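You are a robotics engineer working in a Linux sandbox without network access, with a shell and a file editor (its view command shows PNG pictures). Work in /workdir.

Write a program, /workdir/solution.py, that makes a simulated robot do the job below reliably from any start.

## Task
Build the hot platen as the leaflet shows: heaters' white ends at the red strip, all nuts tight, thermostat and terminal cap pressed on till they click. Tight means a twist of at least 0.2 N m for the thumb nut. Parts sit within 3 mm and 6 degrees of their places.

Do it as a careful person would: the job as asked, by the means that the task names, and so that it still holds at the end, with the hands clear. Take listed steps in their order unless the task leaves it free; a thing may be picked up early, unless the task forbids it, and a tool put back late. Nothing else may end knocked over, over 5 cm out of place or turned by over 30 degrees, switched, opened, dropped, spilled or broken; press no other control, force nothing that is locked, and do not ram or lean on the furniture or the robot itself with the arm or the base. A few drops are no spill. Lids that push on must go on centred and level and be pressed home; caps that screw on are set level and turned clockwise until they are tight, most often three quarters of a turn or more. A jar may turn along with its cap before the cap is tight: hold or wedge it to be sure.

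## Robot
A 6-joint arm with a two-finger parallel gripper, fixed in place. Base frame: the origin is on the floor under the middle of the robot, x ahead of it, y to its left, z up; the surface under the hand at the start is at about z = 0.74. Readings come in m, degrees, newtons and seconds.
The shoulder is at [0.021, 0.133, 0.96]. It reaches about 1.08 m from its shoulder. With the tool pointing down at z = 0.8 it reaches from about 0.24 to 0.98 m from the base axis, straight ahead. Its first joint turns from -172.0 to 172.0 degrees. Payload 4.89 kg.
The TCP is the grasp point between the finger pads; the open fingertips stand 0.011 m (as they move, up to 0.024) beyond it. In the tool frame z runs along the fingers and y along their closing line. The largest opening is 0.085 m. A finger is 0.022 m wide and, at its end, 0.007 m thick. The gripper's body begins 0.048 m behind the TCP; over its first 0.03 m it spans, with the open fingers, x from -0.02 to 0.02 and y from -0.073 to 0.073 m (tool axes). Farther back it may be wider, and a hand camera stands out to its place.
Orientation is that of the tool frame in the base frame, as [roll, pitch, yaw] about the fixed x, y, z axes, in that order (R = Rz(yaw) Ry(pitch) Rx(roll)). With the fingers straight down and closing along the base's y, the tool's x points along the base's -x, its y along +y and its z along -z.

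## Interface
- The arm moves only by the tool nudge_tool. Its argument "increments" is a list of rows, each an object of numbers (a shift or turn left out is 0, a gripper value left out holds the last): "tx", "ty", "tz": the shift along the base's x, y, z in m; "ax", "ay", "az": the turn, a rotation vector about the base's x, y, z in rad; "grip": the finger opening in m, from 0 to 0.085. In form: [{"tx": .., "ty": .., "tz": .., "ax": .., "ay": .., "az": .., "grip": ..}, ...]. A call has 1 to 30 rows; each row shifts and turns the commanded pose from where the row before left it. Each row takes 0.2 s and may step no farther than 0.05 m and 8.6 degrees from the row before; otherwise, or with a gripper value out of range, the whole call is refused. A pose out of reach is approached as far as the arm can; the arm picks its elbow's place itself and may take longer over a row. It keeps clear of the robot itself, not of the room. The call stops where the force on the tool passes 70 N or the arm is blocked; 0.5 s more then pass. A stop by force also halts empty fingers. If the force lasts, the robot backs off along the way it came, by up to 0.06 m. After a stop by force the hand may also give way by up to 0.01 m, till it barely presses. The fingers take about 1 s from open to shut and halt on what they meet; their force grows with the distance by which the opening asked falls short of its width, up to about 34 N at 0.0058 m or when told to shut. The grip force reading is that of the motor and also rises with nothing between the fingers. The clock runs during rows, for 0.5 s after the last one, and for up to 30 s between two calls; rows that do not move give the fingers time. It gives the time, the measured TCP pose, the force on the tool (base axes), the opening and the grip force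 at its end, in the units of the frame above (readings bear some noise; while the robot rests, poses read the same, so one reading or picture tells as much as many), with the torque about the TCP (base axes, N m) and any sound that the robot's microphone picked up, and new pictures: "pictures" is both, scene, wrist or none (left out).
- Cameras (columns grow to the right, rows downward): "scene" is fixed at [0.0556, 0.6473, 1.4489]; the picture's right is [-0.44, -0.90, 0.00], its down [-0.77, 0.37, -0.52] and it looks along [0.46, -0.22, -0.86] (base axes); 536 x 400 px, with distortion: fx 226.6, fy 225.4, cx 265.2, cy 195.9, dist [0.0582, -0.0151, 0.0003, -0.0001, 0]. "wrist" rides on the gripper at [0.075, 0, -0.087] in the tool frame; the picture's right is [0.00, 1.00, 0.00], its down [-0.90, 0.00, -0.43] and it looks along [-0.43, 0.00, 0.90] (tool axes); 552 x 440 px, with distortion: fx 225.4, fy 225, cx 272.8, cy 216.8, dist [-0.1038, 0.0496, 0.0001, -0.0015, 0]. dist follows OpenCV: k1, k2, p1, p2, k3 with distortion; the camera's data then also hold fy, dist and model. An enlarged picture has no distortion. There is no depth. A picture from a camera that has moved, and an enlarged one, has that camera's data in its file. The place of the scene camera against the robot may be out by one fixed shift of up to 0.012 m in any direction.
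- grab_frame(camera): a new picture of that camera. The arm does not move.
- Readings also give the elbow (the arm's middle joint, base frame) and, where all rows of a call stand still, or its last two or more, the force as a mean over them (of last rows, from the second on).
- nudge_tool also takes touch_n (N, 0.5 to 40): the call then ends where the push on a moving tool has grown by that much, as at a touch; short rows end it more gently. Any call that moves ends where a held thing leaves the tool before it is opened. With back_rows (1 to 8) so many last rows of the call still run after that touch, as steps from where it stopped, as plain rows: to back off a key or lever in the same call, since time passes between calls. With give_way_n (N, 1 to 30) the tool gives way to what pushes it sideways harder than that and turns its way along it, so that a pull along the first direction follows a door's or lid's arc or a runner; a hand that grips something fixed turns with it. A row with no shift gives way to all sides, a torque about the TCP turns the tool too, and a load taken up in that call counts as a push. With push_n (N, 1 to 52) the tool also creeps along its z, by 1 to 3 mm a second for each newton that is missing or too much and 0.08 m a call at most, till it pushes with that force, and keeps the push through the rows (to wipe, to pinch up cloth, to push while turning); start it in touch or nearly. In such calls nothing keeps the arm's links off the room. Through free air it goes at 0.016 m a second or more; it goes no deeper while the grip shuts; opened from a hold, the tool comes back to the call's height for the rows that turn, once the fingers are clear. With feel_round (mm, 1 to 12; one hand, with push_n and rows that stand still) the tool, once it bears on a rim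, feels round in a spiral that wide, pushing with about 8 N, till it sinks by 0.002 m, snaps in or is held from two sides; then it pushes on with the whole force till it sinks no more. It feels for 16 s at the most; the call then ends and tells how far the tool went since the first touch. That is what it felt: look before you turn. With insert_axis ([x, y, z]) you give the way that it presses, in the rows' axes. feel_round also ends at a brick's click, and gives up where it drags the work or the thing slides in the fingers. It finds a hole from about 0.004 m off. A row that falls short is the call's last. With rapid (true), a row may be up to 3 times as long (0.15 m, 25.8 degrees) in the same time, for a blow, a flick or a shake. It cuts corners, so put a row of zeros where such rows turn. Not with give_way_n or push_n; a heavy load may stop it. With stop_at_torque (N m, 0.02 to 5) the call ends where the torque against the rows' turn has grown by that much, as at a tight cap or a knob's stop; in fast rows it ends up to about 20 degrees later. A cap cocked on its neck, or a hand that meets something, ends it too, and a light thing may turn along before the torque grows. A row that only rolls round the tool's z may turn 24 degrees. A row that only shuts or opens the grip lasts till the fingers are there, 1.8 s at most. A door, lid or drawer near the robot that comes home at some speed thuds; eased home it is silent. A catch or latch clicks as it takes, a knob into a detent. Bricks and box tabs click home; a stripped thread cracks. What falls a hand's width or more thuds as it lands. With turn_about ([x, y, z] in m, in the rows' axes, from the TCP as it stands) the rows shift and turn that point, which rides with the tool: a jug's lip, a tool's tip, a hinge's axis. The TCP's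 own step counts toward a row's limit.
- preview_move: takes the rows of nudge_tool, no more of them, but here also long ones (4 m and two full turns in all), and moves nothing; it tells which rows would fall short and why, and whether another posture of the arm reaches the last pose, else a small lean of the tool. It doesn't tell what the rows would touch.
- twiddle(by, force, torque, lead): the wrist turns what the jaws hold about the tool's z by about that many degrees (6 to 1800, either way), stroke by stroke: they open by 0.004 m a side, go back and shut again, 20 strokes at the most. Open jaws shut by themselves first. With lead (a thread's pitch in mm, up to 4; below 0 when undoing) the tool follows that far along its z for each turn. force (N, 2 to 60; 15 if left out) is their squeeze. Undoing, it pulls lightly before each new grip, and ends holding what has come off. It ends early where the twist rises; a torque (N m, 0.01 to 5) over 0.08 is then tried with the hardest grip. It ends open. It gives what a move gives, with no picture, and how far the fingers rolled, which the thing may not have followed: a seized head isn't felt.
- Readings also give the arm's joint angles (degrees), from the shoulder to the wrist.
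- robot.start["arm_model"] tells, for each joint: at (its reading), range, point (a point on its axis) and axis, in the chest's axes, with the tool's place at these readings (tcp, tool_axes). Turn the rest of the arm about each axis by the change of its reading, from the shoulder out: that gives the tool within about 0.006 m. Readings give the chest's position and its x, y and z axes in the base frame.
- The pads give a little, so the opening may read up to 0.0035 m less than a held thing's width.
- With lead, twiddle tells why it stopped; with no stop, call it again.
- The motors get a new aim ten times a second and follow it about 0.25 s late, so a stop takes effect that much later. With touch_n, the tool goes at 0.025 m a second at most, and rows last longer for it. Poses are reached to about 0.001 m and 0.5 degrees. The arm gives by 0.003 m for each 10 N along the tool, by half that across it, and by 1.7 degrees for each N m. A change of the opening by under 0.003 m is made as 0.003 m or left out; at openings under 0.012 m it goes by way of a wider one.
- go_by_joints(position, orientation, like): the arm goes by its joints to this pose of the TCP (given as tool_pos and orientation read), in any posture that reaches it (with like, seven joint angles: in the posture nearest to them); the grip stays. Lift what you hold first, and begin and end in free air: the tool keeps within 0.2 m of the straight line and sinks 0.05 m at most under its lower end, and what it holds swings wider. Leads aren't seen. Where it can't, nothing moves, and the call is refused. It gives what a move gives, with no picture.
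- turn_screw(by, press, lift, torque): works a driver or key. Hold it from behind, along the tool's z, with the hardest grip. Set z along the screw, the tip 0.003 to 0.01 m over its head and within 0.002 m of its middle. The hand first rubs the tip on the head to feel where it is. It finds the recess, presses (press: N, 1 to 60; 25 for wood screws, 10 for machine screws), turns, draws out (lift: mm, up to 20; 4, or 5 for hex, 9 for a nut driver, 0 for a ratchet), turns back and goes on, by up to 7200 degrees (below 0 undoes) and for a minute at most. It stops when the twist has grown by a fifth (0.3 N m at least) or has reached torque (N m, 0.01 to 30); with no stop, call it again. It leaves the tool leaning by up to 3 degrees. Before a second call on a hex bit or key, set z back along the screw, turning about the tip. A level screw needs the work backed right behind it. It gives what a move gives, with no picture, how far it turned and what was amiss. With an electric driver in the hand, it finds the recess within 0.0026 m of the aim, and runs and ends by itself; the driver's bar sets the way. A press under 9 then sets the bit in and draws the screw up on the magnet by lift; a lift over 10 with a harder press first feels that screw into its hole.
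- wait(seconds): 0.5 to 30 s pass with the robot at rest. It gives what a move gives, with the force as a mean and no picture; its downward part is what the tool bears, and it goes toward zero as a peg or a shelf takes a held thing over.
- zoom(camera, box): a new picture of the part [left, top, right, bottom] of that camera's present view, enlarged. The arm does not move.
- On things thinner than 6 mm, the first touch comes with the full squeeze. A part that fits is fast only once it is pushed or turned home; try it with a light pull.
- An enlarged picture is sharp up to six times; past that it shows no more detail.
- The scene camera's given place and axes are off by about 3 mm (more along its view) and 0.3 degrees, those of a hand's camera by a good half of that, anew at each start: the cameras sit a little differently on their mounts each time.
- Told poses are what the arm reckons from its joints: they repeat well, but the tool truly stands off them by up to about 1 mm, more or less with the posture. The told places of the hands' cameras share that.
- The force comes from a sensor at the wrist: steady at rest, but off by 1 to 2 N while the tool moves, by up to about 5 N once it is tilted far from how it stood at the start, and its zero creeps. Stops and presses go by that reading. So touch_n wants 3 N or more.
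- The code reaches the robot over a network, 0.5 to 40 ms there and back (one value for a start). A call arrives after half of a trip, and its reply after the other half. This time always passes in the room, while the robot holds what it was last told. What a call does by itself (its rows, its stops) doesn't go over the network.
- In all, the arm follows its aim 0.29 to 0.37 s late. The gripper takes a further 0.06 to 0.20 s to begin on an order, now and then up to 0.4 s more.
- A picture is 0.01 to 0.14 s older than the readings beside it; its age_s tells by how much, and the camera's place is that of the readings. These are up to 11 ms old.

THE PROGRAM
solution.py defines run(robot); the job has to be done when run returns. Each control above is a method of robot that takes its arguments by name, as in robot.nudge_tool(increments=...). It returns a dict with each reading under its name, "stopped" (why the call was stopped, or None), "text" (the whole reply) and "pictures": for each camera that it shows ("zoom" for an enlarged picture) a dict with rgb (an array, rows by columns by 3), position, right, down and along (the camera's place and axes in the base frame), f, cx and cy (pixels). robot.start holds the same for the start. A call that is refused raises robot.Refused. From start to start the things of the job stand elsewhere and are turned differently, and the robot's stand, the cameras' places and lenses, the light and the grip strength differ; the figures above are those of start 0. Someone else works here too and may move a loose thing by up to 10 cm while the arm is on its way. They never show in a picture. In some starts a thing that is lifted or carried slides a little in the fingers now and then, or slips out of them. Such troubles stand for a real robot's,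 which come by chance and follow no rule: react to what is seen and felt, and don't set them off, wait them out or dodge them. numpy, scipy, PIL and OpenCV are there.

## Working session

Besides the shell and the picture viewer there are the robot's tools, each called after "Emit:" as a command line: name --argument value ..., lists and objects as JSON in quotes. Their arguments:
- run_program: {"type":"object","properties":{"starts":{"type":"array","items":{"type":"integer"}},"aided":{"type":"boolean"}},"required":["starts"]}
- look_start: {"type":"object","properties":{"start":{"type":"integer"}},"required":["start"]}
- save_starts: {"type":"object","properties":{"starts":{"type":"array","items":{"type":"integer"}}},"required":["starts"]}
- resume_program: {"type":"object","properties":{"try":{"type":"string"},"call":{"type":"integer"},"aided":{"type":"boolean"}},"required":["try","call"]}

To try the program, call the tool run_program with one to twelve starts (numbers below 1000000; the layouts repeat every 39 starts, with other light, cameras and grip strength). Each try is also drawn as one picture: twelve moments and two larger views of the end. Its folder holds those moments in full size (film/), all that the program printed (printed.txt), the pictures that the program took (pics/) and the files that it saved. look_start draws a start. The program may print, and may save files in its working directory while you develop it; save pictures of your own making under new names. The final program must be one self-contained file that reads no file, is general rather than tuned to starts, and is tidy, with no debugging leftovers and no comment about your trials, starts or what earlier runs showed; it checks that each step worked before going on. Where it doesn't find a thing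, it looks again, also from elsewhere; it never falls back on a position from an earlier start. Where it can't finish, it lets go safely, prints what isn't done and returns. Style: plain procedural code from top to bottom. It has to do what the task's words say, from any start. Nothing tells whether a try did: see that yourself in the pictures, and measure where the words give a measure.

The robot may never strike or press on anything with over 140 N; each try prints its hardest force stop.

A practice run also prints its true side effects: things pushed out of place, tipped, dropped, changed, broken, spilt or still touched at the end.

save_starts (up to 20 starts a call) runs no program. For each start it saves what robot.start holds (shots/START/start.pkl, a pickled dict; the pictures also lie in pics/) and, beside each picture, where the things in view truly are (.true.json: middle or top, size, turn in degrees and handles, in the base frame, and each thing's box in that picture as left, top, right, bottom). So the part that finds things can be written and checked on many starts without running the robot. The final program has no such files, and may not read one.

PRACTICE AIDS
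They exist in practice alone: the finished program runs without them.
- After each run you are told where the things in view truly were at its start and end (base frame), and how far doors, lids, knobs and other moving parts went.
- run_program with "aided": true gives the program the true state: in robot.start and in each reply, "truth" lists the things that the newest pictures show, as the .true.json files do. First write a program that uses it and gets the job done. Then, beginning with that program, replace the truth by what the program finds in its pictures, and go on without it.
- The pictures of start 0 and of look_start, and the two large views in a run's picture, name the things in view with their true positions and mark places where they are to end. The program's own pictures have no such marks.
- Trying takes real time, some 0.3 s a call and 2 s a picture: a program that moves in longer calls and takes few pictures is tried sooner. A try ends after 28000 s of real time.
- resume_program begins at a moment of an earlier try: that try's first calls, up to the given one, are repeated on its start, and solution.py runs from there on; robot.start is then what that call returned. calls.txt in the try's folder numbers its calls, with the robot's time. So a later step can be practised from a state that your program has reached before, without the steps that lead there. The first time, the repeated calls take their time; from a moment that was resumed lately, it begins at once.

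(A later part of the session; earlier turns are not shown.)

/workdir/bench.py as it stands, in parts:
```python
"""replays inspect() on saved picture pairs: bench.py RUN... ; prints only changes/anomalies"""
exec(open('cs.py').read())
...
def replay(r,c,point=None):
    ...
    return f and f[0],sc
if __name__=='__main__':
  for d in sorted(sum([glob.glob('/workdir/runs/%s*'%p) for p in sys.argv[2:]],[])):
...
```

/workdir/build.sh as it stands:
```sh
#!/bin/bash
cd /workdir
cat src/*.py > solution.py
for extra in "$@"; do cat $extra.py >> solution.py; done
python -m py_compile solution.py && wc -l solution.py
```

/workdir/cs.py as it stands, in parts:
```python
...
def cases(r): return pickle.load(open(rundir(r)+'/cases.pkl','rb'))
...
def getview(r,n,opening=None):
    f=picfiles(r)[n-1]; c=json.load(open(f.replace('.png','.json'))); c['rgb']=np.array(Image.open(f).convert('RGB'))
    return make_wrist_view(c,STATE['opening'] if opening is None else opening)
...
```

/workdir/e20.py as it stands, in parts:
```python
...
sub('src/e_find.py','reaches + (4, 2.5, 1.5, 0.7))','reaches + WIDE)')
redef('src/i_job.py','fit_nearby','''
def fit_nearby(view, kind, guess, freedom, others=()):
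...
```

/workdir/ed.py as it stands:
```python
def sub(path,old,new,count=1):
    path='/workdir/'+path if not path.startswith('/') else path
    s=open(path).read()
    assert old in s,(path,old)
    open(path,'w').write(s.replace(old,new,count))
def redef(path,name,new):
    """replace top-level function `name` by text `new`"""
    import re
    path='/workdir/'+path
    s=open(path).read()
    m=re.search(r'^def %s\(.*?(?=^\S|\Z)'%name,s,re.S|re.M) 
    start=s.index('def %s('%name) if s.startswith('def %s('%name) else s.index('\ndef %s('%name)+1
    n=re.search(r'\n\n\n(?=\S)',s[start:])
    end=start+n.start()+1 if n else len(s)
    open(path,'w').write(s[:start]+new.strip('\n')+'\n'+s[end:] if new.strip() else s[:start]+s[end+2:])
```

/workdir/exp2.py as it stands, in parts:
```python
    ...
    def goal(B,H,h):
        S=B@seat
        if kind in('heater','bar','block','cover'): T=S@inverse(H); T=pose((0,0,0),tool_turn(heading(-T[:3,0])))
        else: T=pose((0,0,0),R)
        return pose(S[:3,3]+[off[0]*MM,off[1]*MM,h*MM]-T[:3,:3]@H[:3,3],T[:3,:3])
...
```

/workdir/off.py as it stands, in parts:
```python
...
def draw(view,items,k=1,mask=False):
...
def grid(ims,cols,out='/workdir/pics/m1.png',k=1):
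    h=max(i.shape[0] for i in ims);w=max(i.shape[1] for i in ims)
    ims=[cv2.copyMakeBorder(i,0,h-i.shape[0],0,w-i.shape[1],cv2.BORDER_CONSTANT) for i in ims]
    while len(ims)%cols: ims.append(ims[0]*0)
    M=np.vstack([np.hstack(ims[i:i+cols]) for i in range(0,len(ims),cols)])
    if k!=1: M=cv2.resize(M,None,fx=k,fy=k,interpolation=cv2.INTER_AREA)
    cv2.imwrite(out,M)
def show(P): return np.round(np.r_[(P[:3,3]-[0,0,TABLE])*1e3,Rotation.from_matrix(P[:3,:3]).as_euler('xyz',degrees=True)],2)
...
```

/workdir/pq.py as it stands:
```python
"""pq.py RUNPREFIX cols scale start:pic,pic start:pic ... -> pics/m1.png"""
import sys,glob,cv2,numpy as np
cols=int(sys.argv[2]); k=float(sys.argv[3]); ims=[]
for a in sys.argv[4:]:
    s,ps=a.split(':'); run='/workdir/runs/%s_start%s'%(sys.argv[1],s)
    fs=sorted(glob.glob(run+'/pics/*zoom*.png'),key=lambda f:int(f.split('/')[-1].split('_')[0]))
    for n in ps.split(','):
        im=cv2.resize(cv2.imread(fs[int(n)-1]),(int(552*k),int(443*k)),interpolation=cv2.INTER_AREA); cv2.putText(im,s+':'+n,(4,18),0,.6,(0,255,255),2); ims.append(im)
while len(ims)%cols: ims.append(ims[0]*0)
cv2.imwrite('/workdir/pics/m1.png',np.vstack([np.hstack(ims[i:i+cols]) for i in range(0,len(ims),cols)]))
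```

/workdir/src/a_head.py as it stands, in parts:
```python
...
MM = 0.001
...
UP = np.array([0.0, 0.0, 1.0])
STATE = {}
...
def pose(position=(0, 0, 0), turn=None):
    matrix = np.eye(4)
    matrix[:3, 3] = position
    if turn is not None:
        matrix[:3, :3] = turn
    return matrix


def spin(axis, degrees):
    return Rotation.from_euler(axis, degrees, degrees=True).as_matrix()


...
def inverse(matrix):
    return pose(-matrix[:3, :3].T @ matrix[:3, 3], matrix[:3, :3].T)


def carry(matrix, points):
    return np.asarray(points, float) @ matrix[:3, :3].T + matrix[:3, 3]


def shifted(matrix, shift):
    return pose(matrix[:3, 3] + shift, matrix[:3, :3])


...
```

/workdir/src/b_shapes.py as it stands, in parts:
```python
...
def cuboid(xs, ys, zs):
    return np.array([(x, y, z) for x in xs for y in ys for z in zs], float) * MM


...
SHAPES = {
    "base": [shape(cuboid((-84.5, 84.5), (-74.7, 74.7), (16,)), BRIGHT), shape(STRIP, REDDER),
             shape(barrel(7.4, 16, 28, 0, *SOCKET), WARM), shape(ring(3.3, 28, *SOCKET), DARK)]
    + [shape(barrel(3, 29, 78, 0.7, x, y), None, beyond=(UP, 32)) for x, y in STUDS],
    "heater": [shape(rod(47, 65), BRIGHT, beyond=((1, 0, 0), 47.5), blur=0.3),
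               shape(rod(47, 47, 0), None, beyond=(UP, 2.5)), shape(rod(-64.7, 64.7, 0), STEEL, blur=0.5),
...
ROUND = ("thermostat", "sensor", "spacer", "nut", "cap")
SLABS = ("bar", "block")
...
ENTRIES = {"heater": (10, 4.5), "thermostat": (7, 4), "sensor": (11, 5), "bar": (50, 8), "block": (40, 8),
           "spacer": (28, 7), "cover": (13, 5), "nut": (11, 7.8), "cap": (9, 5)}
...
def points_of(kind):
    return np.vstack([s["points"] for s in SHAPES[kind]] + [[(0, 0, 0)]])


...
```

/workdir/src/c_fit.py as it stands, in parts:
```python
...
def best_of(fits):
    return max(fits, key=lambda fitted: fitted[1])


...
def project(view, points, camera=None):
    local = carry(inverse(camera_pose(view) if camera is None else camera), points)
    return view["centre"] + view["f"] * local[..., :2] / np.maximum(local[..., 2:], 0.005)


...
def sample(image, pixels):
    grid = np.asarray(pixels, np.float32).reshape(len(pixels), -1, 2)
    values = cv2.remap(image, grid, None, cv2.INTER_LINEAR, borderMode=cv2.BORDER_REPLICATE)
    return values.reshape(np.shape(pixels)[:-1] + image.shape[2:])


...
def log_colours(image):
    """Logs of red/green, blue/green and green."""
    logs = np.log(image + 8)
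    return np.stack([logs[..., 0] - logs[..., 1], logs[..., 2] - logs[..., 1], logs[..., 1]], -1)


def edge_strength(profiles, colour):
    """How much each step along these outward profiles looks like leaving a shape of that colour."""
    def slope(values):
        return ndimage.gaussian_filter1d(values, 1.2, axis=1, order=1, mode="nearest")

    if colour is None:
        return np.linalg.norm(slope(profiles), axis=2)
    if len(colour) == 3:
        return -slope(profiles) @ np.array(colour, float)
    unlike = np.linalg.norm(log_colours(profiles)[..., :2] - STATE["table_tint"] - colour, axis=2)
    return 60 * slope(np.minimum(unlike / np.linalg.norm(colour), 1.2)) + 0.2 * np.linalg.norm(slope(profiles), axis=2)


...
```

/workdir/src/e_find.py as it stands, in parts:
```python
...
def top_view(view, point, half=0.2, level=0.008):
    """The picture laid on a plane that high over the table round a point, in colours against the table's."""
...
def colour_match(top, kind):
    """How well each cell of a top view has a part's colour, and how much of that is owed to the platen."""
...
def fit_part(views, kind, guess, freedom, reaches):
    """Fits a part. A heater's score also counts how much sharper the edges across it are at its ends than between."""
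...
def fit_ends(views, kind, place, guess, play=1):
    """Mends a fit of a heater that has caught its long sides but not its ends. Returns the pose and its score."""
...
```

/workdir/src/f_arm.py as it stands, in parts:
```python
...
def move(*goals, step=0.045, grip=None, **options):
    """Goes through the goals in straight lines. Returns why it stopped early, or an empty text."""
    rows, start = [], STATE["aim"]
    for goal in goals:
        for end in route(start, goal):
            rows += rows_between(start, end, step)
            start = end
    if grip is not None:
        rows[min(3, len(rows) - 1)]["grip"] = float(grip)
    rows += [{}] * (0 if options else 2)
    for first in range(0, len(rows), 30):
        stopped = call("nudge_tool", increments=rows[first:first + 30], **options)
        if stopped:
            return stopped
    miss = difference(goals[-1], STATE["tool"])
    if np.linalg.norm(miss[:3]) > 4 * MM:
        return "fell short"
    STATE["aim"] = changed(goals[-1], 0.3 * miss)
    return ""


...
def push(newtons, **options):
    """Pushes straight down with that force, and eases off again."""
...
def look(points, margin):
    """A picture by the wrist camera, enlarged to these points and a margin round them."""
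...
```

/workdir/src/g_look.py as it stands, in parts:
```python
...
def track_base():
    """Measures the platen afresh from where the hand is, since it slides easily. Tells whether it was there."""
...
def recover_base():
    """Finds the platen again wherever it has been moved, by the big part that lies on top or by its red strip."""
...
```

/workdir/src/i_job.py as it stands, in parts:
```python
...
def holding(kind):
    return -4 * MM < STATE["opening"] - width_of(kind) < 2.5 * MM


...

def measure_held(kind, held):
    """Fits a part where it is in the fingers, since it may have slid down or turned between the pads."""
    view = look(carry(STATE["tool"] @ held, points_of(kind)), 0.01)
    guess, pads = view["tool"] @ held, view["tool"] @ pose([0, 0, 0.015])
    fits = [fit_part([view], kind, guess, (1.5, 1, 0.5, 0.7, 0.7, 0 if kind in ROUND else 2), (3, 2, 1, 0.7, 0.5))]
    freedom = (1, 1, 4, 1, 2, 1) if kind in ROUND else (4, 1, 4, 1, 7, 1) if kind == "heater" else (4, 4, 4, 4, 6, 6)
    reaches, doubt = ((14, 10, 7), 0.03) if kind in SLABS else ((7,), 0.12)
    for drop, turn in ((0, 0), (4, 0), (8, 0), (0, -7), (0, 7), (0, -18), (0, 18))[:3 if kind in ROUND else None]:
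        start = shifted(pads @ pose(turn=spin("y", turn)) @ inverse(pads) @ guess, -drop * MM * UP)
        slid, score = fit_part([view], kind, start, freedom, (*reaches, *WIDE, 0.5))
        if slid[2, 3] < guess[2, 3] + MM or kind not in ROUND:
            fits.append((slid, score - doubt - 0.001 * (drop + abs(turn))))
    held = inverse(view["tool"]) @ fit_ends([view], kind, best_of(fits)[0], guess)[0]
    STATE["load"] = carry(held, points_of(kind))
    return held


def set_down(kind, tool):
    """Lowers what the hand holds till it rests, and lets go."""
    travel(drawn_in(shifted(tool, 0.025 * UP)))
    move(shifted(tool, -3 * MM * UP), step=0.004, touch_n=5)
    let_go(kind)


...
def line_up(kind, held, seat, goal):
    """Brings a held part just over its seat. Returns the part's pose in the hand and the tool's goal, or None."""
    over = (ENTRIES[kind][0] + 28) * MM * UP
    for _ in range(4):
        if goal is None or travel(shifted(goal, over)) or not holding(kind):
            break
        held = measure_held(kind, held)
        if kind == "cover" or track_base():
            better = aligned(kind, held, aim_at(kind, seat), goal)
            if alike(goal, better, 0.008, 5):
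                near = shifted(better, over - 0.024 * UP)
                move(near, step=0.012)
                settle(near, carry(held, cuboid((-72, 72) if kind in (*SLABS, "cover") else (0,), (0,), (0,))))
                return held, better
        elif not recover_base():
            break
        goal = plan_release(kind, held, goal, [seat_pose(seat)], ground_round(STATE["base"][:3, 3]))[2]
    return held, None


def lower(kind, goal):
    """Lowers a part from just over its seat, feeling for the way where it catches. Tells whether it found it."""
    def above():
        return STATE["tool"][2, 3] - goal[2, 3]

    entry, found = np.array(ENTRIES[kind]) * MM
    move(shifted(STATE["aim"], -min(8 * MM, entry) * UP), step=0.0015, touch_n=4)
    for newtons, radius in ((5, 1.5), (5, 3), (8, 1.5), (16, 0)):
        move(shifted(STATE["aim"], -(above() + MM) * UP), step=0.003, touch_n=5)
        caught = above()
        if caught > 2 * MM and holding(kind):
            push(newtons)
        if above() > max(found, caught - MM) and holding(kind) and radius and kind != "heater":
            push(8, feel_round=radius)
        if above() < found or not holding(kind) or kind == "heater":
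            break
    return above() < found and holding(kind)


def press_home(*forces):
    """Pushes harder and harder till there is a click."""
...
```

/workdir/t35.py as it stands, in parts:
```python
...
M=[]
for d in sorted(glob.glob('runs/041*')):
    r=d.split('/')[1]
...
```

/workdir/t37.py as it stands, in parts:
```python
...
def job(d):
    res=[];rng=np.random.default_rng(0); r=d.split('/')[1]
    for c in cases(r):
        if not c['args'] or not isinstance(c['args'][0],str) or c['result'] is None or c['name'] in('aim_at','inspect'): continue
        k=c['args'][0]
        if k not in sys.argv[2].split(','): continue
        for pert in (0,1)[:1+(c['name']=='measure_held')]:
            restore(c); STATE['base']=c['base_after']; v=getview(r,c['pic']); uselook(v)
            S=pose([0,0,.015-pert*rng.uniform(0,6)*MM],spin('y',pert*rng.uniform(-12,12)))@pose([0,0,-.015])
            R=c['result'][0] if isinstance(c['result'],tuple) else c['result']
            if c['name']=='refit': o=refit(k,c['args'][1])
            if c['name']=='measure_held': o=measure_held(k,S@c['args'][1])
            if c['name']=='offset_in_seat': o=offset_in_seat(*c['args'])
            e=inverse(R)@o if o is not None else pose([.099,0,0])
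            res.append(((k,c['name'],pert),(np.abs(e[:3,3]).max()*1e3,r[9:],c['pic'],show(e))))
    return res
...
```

```bash
cd /workdir; cat > e21.py <<'EOF'
from ed import *
redef('src/i_job.py','measure_held','''
def measure_held(kind, held):
    """Fits a part where it is in the fingers, since it may have slid down or turned between the pads."""
    view = look(carry(STATE["tool"] @ held, points_of(kind)), 0.01)
    guess, pads = view["tool"] @ held, view["tool"] @ pose([0, 0, 0.015])
    best = fit_part([view], kind, guess, (1.5, 1, 0.5, 0.7, 0.7, 0 if kind in ROUND else 2), (3, 2, 1, 0.7, 0.5))
    freedom = (0.3, 1, 4, 1, 1, 0) if kind in ROUND else (4, 1, 4, 1, 7, 1) if kind == "heater" else (4, 4, 4, 4, 6, 6)
    reaches, doubt, enough = ((14, 10, 7), 0.03, 1) if kind in SLABS else ((7,), 0.12, 0.7)
    if kind in ROUND:
        # A small part looks much the same lower down as nearer to the camera's side, and sliding is the likelier.
        slid = fit_part([view], kind, guess, freedom, (3, 2, 1, 0.7, 0.5))
        best = slid if slid[0][2, 3] < guess[2, 3] - 1.2 * MM else best
    for drop, turn in ((0, 0), (4, 0), (8, 0), (0, -7), (0, 7), (0, -18), (0, 18))[:3 if kind in ROUND else None]:
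        start = shifted(pads @ pose(turn=spin("y", turn)) @ inverse(pads) @ guess, -drop * MM * UP)
        place, score = fit_part([view], kind, start, freedom, (*reaches, *WIDE, 0.5))
        if place[2, 3] < guess[2, 3] + MM or kind not in ROUND:
            best = best_of([best, (place, score - doubt)])
        if best[1] > enough:
            break
    held = inverse(view["tool"]) @ fit_ends([view], kind, best[0], guess)[0]
    STATE["load"] = carry(held, points_of(kind))
    return held
''')
redef('src/i_job.py','lower','''
def lower(kind, goal):
    """Lowers a part from just over its seat, feeling for the way where it catches. Tells whether it found it."""
    def above():
        return STATE["tool"][2, 3] - goal[2, 3]

    entry, found = np.array(ENTRIES[kind]) * MM
    if move(shifted(STATE["aim"], -min(8 * MM, entry) * UP), step=0.0015, touch_n=4):
        found += np.clip(above() - entry, 0, 3 * MM)
    for newtons, radius in ((5, 1.5), (5, 3), (8, 1.5), (16, 0)):
        move(shifted(STATE["aim"], -(above() + MM) * UP), step=0.003, touch_n=5)
        caught = above()
        if caught > 2 * MM and holding(kind):
            push(newtons)
        if above() > max(found, caught - MM) and holding(kind) and radius and kind != "heater":
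            push(8, feel_round=radius)
        if above() < found or not holding(kind) or kind == "heater":
            break
    return above() < found and holding(kind)
''')
sub('t37.py',"spin('y',pert*rng.uniform(-12,12))","spin('y',pert*(k not in ROUND)*rng.uniform(-4,4))")
EOF
python e21.py; time python t37.py 041 heater,nut,spacer,cap,sensor,thermostat | grep -v "\[0. 0. 0.\]"; grep -E " p(13[1-9]|14[0-1]) " runs/041_start97/log.txt | grep -vE "drift|identify" | cut -c1-230 | sed 's/nudge_tool //' | sed -n 6,40p
```

```text
('cap', 'measure_held', 1) [0.26 0.38 0.42]
    8.82 57 48 [-8.8 -0.   4.7  0.1 -2.5 -0.1]
('heater', 'measure_held', 1) [0.72 1.11 2.54]
    8.80 48 24 [ 0.8  0.3  8.8 -0.1  6.  -0.3]
    5.55 39 31 [ 0.5  0.3 -5.6  0.  -7.5 -0.3]
    5.01 53 25 [0.6 0.1 5.  0.  4.7 0. ]
    4.39 97 26 [-0.6 -0.1  4.4 -0.   3.5  0.1]
    4.03 55 26 [-1.1 -0.1  4.  -0.   3.9  0.1]
    2.37 57 48 [-2.   0.   2.4 -0.   0.7 -0.1]
    7.79 57 51 [-7.8  0.3 -0.2 -0.   0.4 -0. ]
('heater', 'refit', 0) [0.   0.   0.03]
    7.61 57 47 [-7.6  1.4 -0.6  0.   0.7 -1.4]
    1.76 47 145 [ 1.3  0.  -1.8  0.  -0.  -0. ]
('nut', 'measure_held', 1) [0.23 0.47 0.7 ]
    1.65 47 145 [ 1.2  0.  -1.7  0.1 -0.2 -0. ]
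    1.01 47 161 [-0.7  0.   1.   0.1 -0.3 -0. ]
('sensor', 'measure_held', 1) [0.41 0.56 0.72]
('spacer', 'measure_held', 1) [0.24 0.39 0.59]
    2.11 53 127 [-1.7 -0.1  2.1 -0.1  0.3 -0. ]
    1.15 41 129 [-0.8  0.   1.1 -0.  -0.2  0. ]
    99.00 44 101 [99.  0.  0.  0.  0.  0.]
('thermostat', 'measure_held', 1) [0.39 0.8  1.57]
    1.93 53 61 [-1.6 -0.1  1.9 -0.   0.  -0. ]
    1.60 44 52 [ 0.2  0.5  1.6  0.   0.1 -0. ]
    1.30 47 66 [ 0.8 -0.1  1.3  0.   0.   0. ]
    99.00 54 53 [99.  0.  0.  0.  0.  0.]
   677 c434 p133   measure_held [ 0.1 0.3 30.2 180. -0.2 180. ] d[-0.2 0.3 -0.1 -0. -0.1 0. ] best 0.97 of 2
   677 c435 p134   track_base [-0.6 -0.2 -0. -0. -0. -0.1] best 0.84 of 1
   677 c436 p135   aim_at [ 0.4 0. -0. 0. 0. -0. ] best 1.00 of 1
   681 c438 p135  line_up  -> ([ 0.1 0.3 30.2 180. -0.2 180. ],[409.9 610.3 837.1 180. 0.2 -90. ]) 
   681 c438 p135  start [ -0.2 -0.2 15.1 179.9 0.6 -90.2]
   684 c440 p135     . {'touch_n': 5} [-0.2 -0.5  6.5] F [0.3, -0.1, 1.0]  0.0252   stopped in row 2: the force on the tool changed by as much as was asked; th
   685 c441 p135     . {'push_n': 5} [-0.2 -0.4  6.5] F [-2.5, -3.2, 5.8] [-1.87, -2.51, 4.35] 0.0252   
   686 c442 p135  lower  -> True 
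   688 c445 p136   track_base [-0.4 0. -0. -0. 0. 0.1] best 0.85 of 1
   688 c446 p137   offset_in_seat nut (-72,52,68,0) 0.003 -> [ 0.3 0.2 5.3 -0.1 0.1 -0. ] 
   688 c446 p137   offset_in_seat  best 1.00 of 2
   761 c451 p137      . twiddle {'by': 1800, 'force': 20, 'torque': 0.3, 'lead': 1.0} [-0.2  0.1  1.9] F [0.2, 0.2, 0.8] [0.27, 0.05, 0.78] 0.0381  1070.0 
   825 c452 p137      . twiddle {'by': 1800, 'force': 20, 'torque': 0.3, 'lead': 1.0} [-0.3  0.8  0. ] F [0.5, 0.0, 0.3] [0.58, 0.12, 0.42] 0.0381  900.0 
   887 c453 p137      . twiddle {'by': 1800, 'force': 20, 'torque': 0.3, 'lead': 1.0} [ 0.3  0.6 -0.5] F [0.5, -0.7, 0.4] [0.47, -0.48, 0.46] 0.0381  467.0 
   888 c454 p137   tighten  -> False 
   888 c455 p138   track_base [-0.2 -0. -0. 0. -0. -0.1] best 0.92 of 1
   888 c456 p139   offset_in_seat nut (-72,52,68,0) 0.003 -> [ 0.3 -0.4 1.3 0.2 0.2 -0. ] 
   888 c456 p139   offset_in_seat  best 0.98 of 2
   907 c461 p139      . twiddle {'by': 1800, 'force': 20, 'torque': 0.3, 'lead': 1.0} [-1.  -0.1  0.7] F [0.2, 0.1, 0.9] [0.16, -0.02, 0.9] 0.0381  0.0 the twist at the wrist rose to the torque asked for
   909 c462 p139   tighten  -> True 
   909 c463 p140   track_base [ 0.1 -0. 0. 0. -0. -0. ] best 0.93 of 1
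   909 c464 p141   offset_in_seat nut (-72,52,68,0) 0 -> [ 0.3 -0.2 0.8 -0. 0.1 -0. ] 
   909 c464 p141   offset_in_seat  best 0.97 of 2
   909 c464 p141  finish  -> True 
   909 c464 p141 add_part  -> True 
   909 c464 p141 > inspect nut [449 362 752]
real	0m35.176s
user	1m7.818s
sys	0m0.236s
```

```bash
cd /workdir; python - <<'EOF'
from ed import *
sub('src/i_job.py','''    over = (ENTRIES[kind][0] + 28) * MM * UP
''','''    over = (ENTRIES[kind][0] + 28) * MM * UP
    found_again = False
''')
sub('src/i_job.py','if kind == "cover" or track_base():','if kind == "cover" or track_base() or found_again:')
sub('src/i_job.py','''        elif not recover_base():
            break
''','''        else:
            found_again = recover_base()
            if not found_again:
                break
''')
EOF
grep -E " p(4[1-9]|5[0-9]) " runs/041_start41/log.txt | grep -vE "drift" | cut -c1-190 | sed 's/nudge_tool //' | sed -n 4,44p;  python pq.py 041 4 0.8 41:42,43,44,46,49,51,54 57:42
```

```text
   184 c117 p41 add_part  -> True 
   184 c117 p41 > inspect heater [774 316 752]
   187 c119 p42  sightings ({}) heater -> () 
   187 c119 p42 inspect  -> None 
   187 c119 p42 > inspect heater [935 509 752]
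   190 c121 p43  sightings ({}) heater -> (([798 571 752],136)) 
   193 c123 p44  sightings ({}) heater -> () 
   196 c125 p45  identify ([797.8 574.2 747.3 0. -0.1 134.1],0.165)
   196 c125 p45 inspect  -> None 
   196 c125 p45 > inspect heater [655 804 752]
   200 c127 p46  sightings ({}) heater -> () 
   200 c127 p46 inspect  -> None 
   200 c127 p46 > inspect heater [796 158 752]
   205 c129 p47  sightings ({}) heater -> () 
   205 c129 p47 inspect  -> None 
   205 c129 p47 > inspect heater [515 193 752]
   209 c131 p48  sightings ({}) heater -> () 
   209 c131 p48 inspect  -> None 
   209 c131 p48 > inspect heater [531 487 739]
   213 c133 p49  sightings ({}) heater -> (([481 566 752],44),([353 361 752],136)) 
   216 c135 p50  sightings ({}) heater -> (([477 562 752],44),([497 532 762],44),([310 406 752],136)) 
   219 c137 p51  identify ([ 478.5 564.3 744.7 0. -0.3 -135.2],0.702)
   219 c137 p51  identify ([ 478.5 564.3 744.7 0. -0.3 -135.2],0.705)
   219 c137 p51 inspect  -> ([ 478.5 564.3 744.7 0. -0.3 -135.2],({},{})) 
   219 c137 p51 > add_part heater [ 478.5 564.3 744.7 0. -0.3 -135.2] ({},{})
   219 c137 p51  plan_grasp  -> (inf,None,None,None) 
   223 c139 p52  resting_places  -> (([630.5 656.3 748.2 0. 0. 143.4],[630.5 656.3 748.2 0. 0. -36.6]),{}) 
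   223 c139 p52  plan_grasp  -> (inf,None,None,None) 
   243 c146 p52  shove  -> None 
   243 c146 p52 add_part  -> False 
   245 c148 p53 recover_base  -> True 
   245 c148 p53 recover_base [-0.1 -0.1 0. -0. -0. -0. ] best 0.86 of 4
   245 c148 p53 > inspect heater [528 615 745]
   248 c150 p54  sightings ({}) heater -> (([522 607 752],44)) 
   252 c152 p55  identify ([ 522.9 608.3 744.2 0.  0.9 -134.7],0.791)
   252 c152 p55  identify ([ 523. 608.2 744.  0.  0.5 -134.8],0.774)
   252 c152 p55 inspect  -> ([ 522.9 608.3 744.2 0.  0.9 -134.7],({},{})) 
   252 c152 p55 > add_part heater [ 522.9 608.3 744.2 0.  0.9 -134.7] ({},{})
   252 c152 p55  plan_grasp  -> (inf,None,None,None) 
   256 c154 p56  resting_places  -> (([524.9 700.3 748.2 0. 0. 142.7],[524.9 700.3 748.2 0. 0. -37.3]),{}) 
   256 c154 p56  plan_grasp  -> (6.51,[ 552.4 638.1 766.1 180.  0. -134.7],0,[ 558.6 674.6 769.4 -180. -0.9 142.7]) 
```

View /workdir/pics/m1.png

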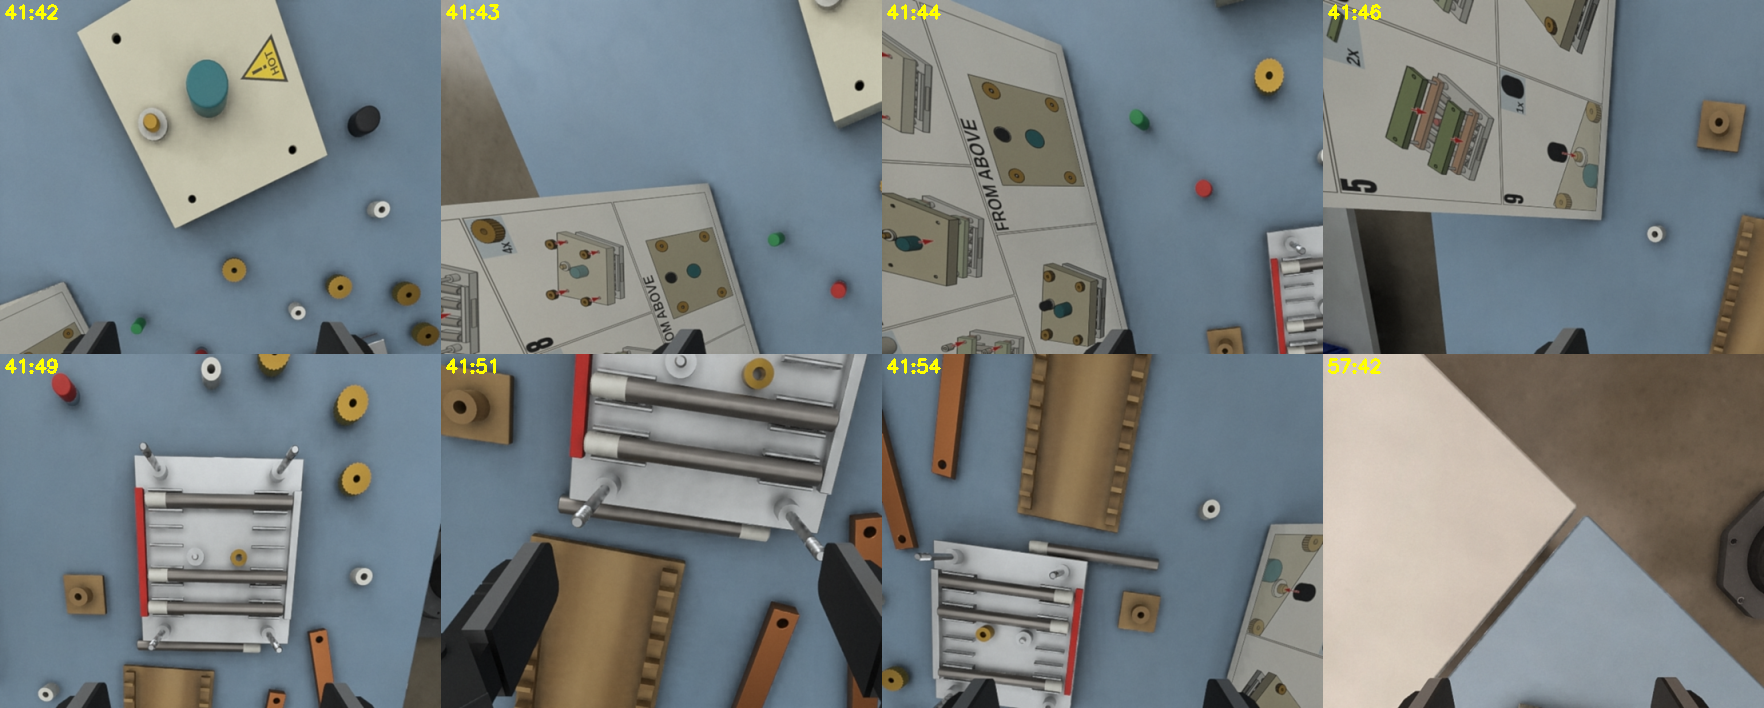

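```bash
cd /workdir; cat >> t40.py <<'EOF'
import sys; sys.argv=['x']; src=open('bench.py').read(); exec(src[:src.index("if __name")])
for d in sorted(glob.glob('runs/041*')):
    r=d.split('/')[1]
    for c in cases(r):
        if c['name']=='inspect' and c['result'] is not None and c['args'][0]=='heater':
            P,sc=replay(r,c)
            if P is None or np.abs((inverse(P)@c['result'])[:3,3]).max()>1.2*MM: print(r,c['pic'],P is not None and show(inverse(c['result'])@P),sc)
EOF
time python t40.py; ./build.sh dev
```

```text
041_start44 29 [-0.2 -0.2  1.5 -0.   1.2  0.1] [(1, 0.88), (1, 0.92), (1, 0.87), (1, 0.43), (1, 0.3), (1, 0.14), (2, 0.78), (2, 0.77)]
041_start48 43 [-0.2  0.   1.8 -0.1  1.3 -0.2] [(1, 0.86), (1, 0.4), (1, 0.05), (1, -0.06), (1, 0.39), (1, 0.08), (2, 0.81), (2, 0.8)]
041_start57 46 False []
1866 solution.py
real	1m32.248s
user	1m31.834s
sys	0m0.391s
```

```bash
cd /workdir; grep -E " p(4[2-6]) " runs/041_start57/log.txt | grep -vE "drift" | cut -c1-190; cat > t41.py <<'EOF'
import sys; sys.argv=['x']; src=open('bench.py').read(); exec(src[:src.index("if __name")])
r='041_start57'; c=[c for c in cases(r) if c['pic']==46 and c['name']=='inspect'][0]
P,sc=replay(r,dict(c,wide=44)); print(P is not None and show(inverse(c['result'])@P),sc)
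ims=[draw(getview(r,p,.085),[(SHAPES['heater'],P)]) for p in (44,45,46)]
top=top_view(getview(r,45,.085),P[:3,3]); m=colour_match(top,'heater')[0]
ims.append(cv2.resize(np.uint8(m*255),(440,440))[...,None].repeat(3,2)); grid(ims,4,.8)
print(log_colours(sample(top['view']['image'],project(top['view'],carry(P,cuboid(range(-60,61,20),(0,),(3,))))))[:,:2]-STATE['table_tint'])
EOF
python t41.py
```

```text
   188 c118 p42  sightings ({}) heater -> () 
   188 c118 p42 inspect  -> None 
   188 c118 p42 > inspect heater [443 658 752]
   194 c120 p43  sightings ({}) heater -> (([299 751 752],4),([481 522 764],44)) 
   198 c122 p44  sightings ({}) heater -> (([551 452 764],44)) 
   202 c124 p45  identify ([ 465.6 503.7 764.2 0.  0.3 -135.2],0.0788)
   202 c124 p45  identify ([489.8 530.3 769.3 0. -0.9 44.6],0.241)
   207 c126 p46  identify ([298.2 750.4 754.1 0.3 -5.8 1.2],0.684)
   207 c126 p46 inspect  -> ([298.2 750.4 754.1 0.3 -5.8 1.2],({},{})) [6s cpu]
   207 c126 p46 > add_part heater [298.2 750.4 754.1 0.3 -5.8 1.2] ({},{})
   207 c126 p46  plan_grasp  -> (5.74,[ 298.1 750.4 774.5 -180.  0. -178.8],0,[ 543.8 476.9 782.6 -180. -5.8 -134.9]) 
False []Traceback (most recent call last):
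  File "/workdir/t41.py", line 4, in <module>
    ims=[draw(getview(r,p,.085),[(SHAPES['heater'],P)]) for p in (44,45,46)]
         ~~~~^^^^^^^^^^^^^^^^^^^^^^^^^^^^^^^^^^^^^^^^^^
  File "<string>", line 23, in draw
  File "<string>", line 216, in tilt_of
TypeError: 'NoneType' object is not subscriptable
```

View /workdir/pics/m1.png

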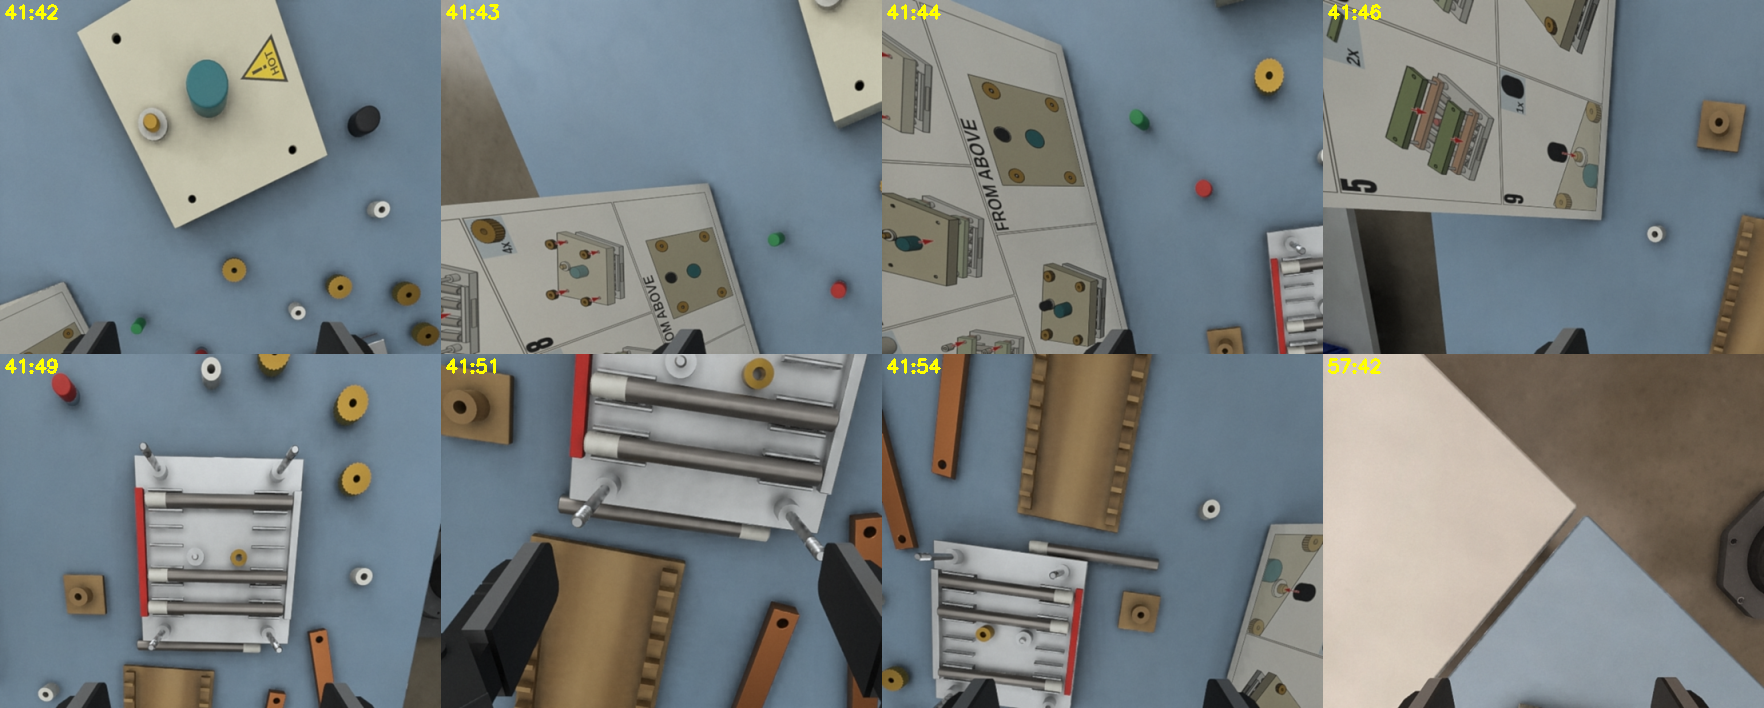

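```bash
cd /workdir; sed -i 's/wide=44/wide=43/' t41.py; python t41.py | head -1
```

```text
[-11.6   1.6  -4.2  -0.1   4.1   1.4] [(1, 0.63), (2, 0.9), (2, 0.68)]
```

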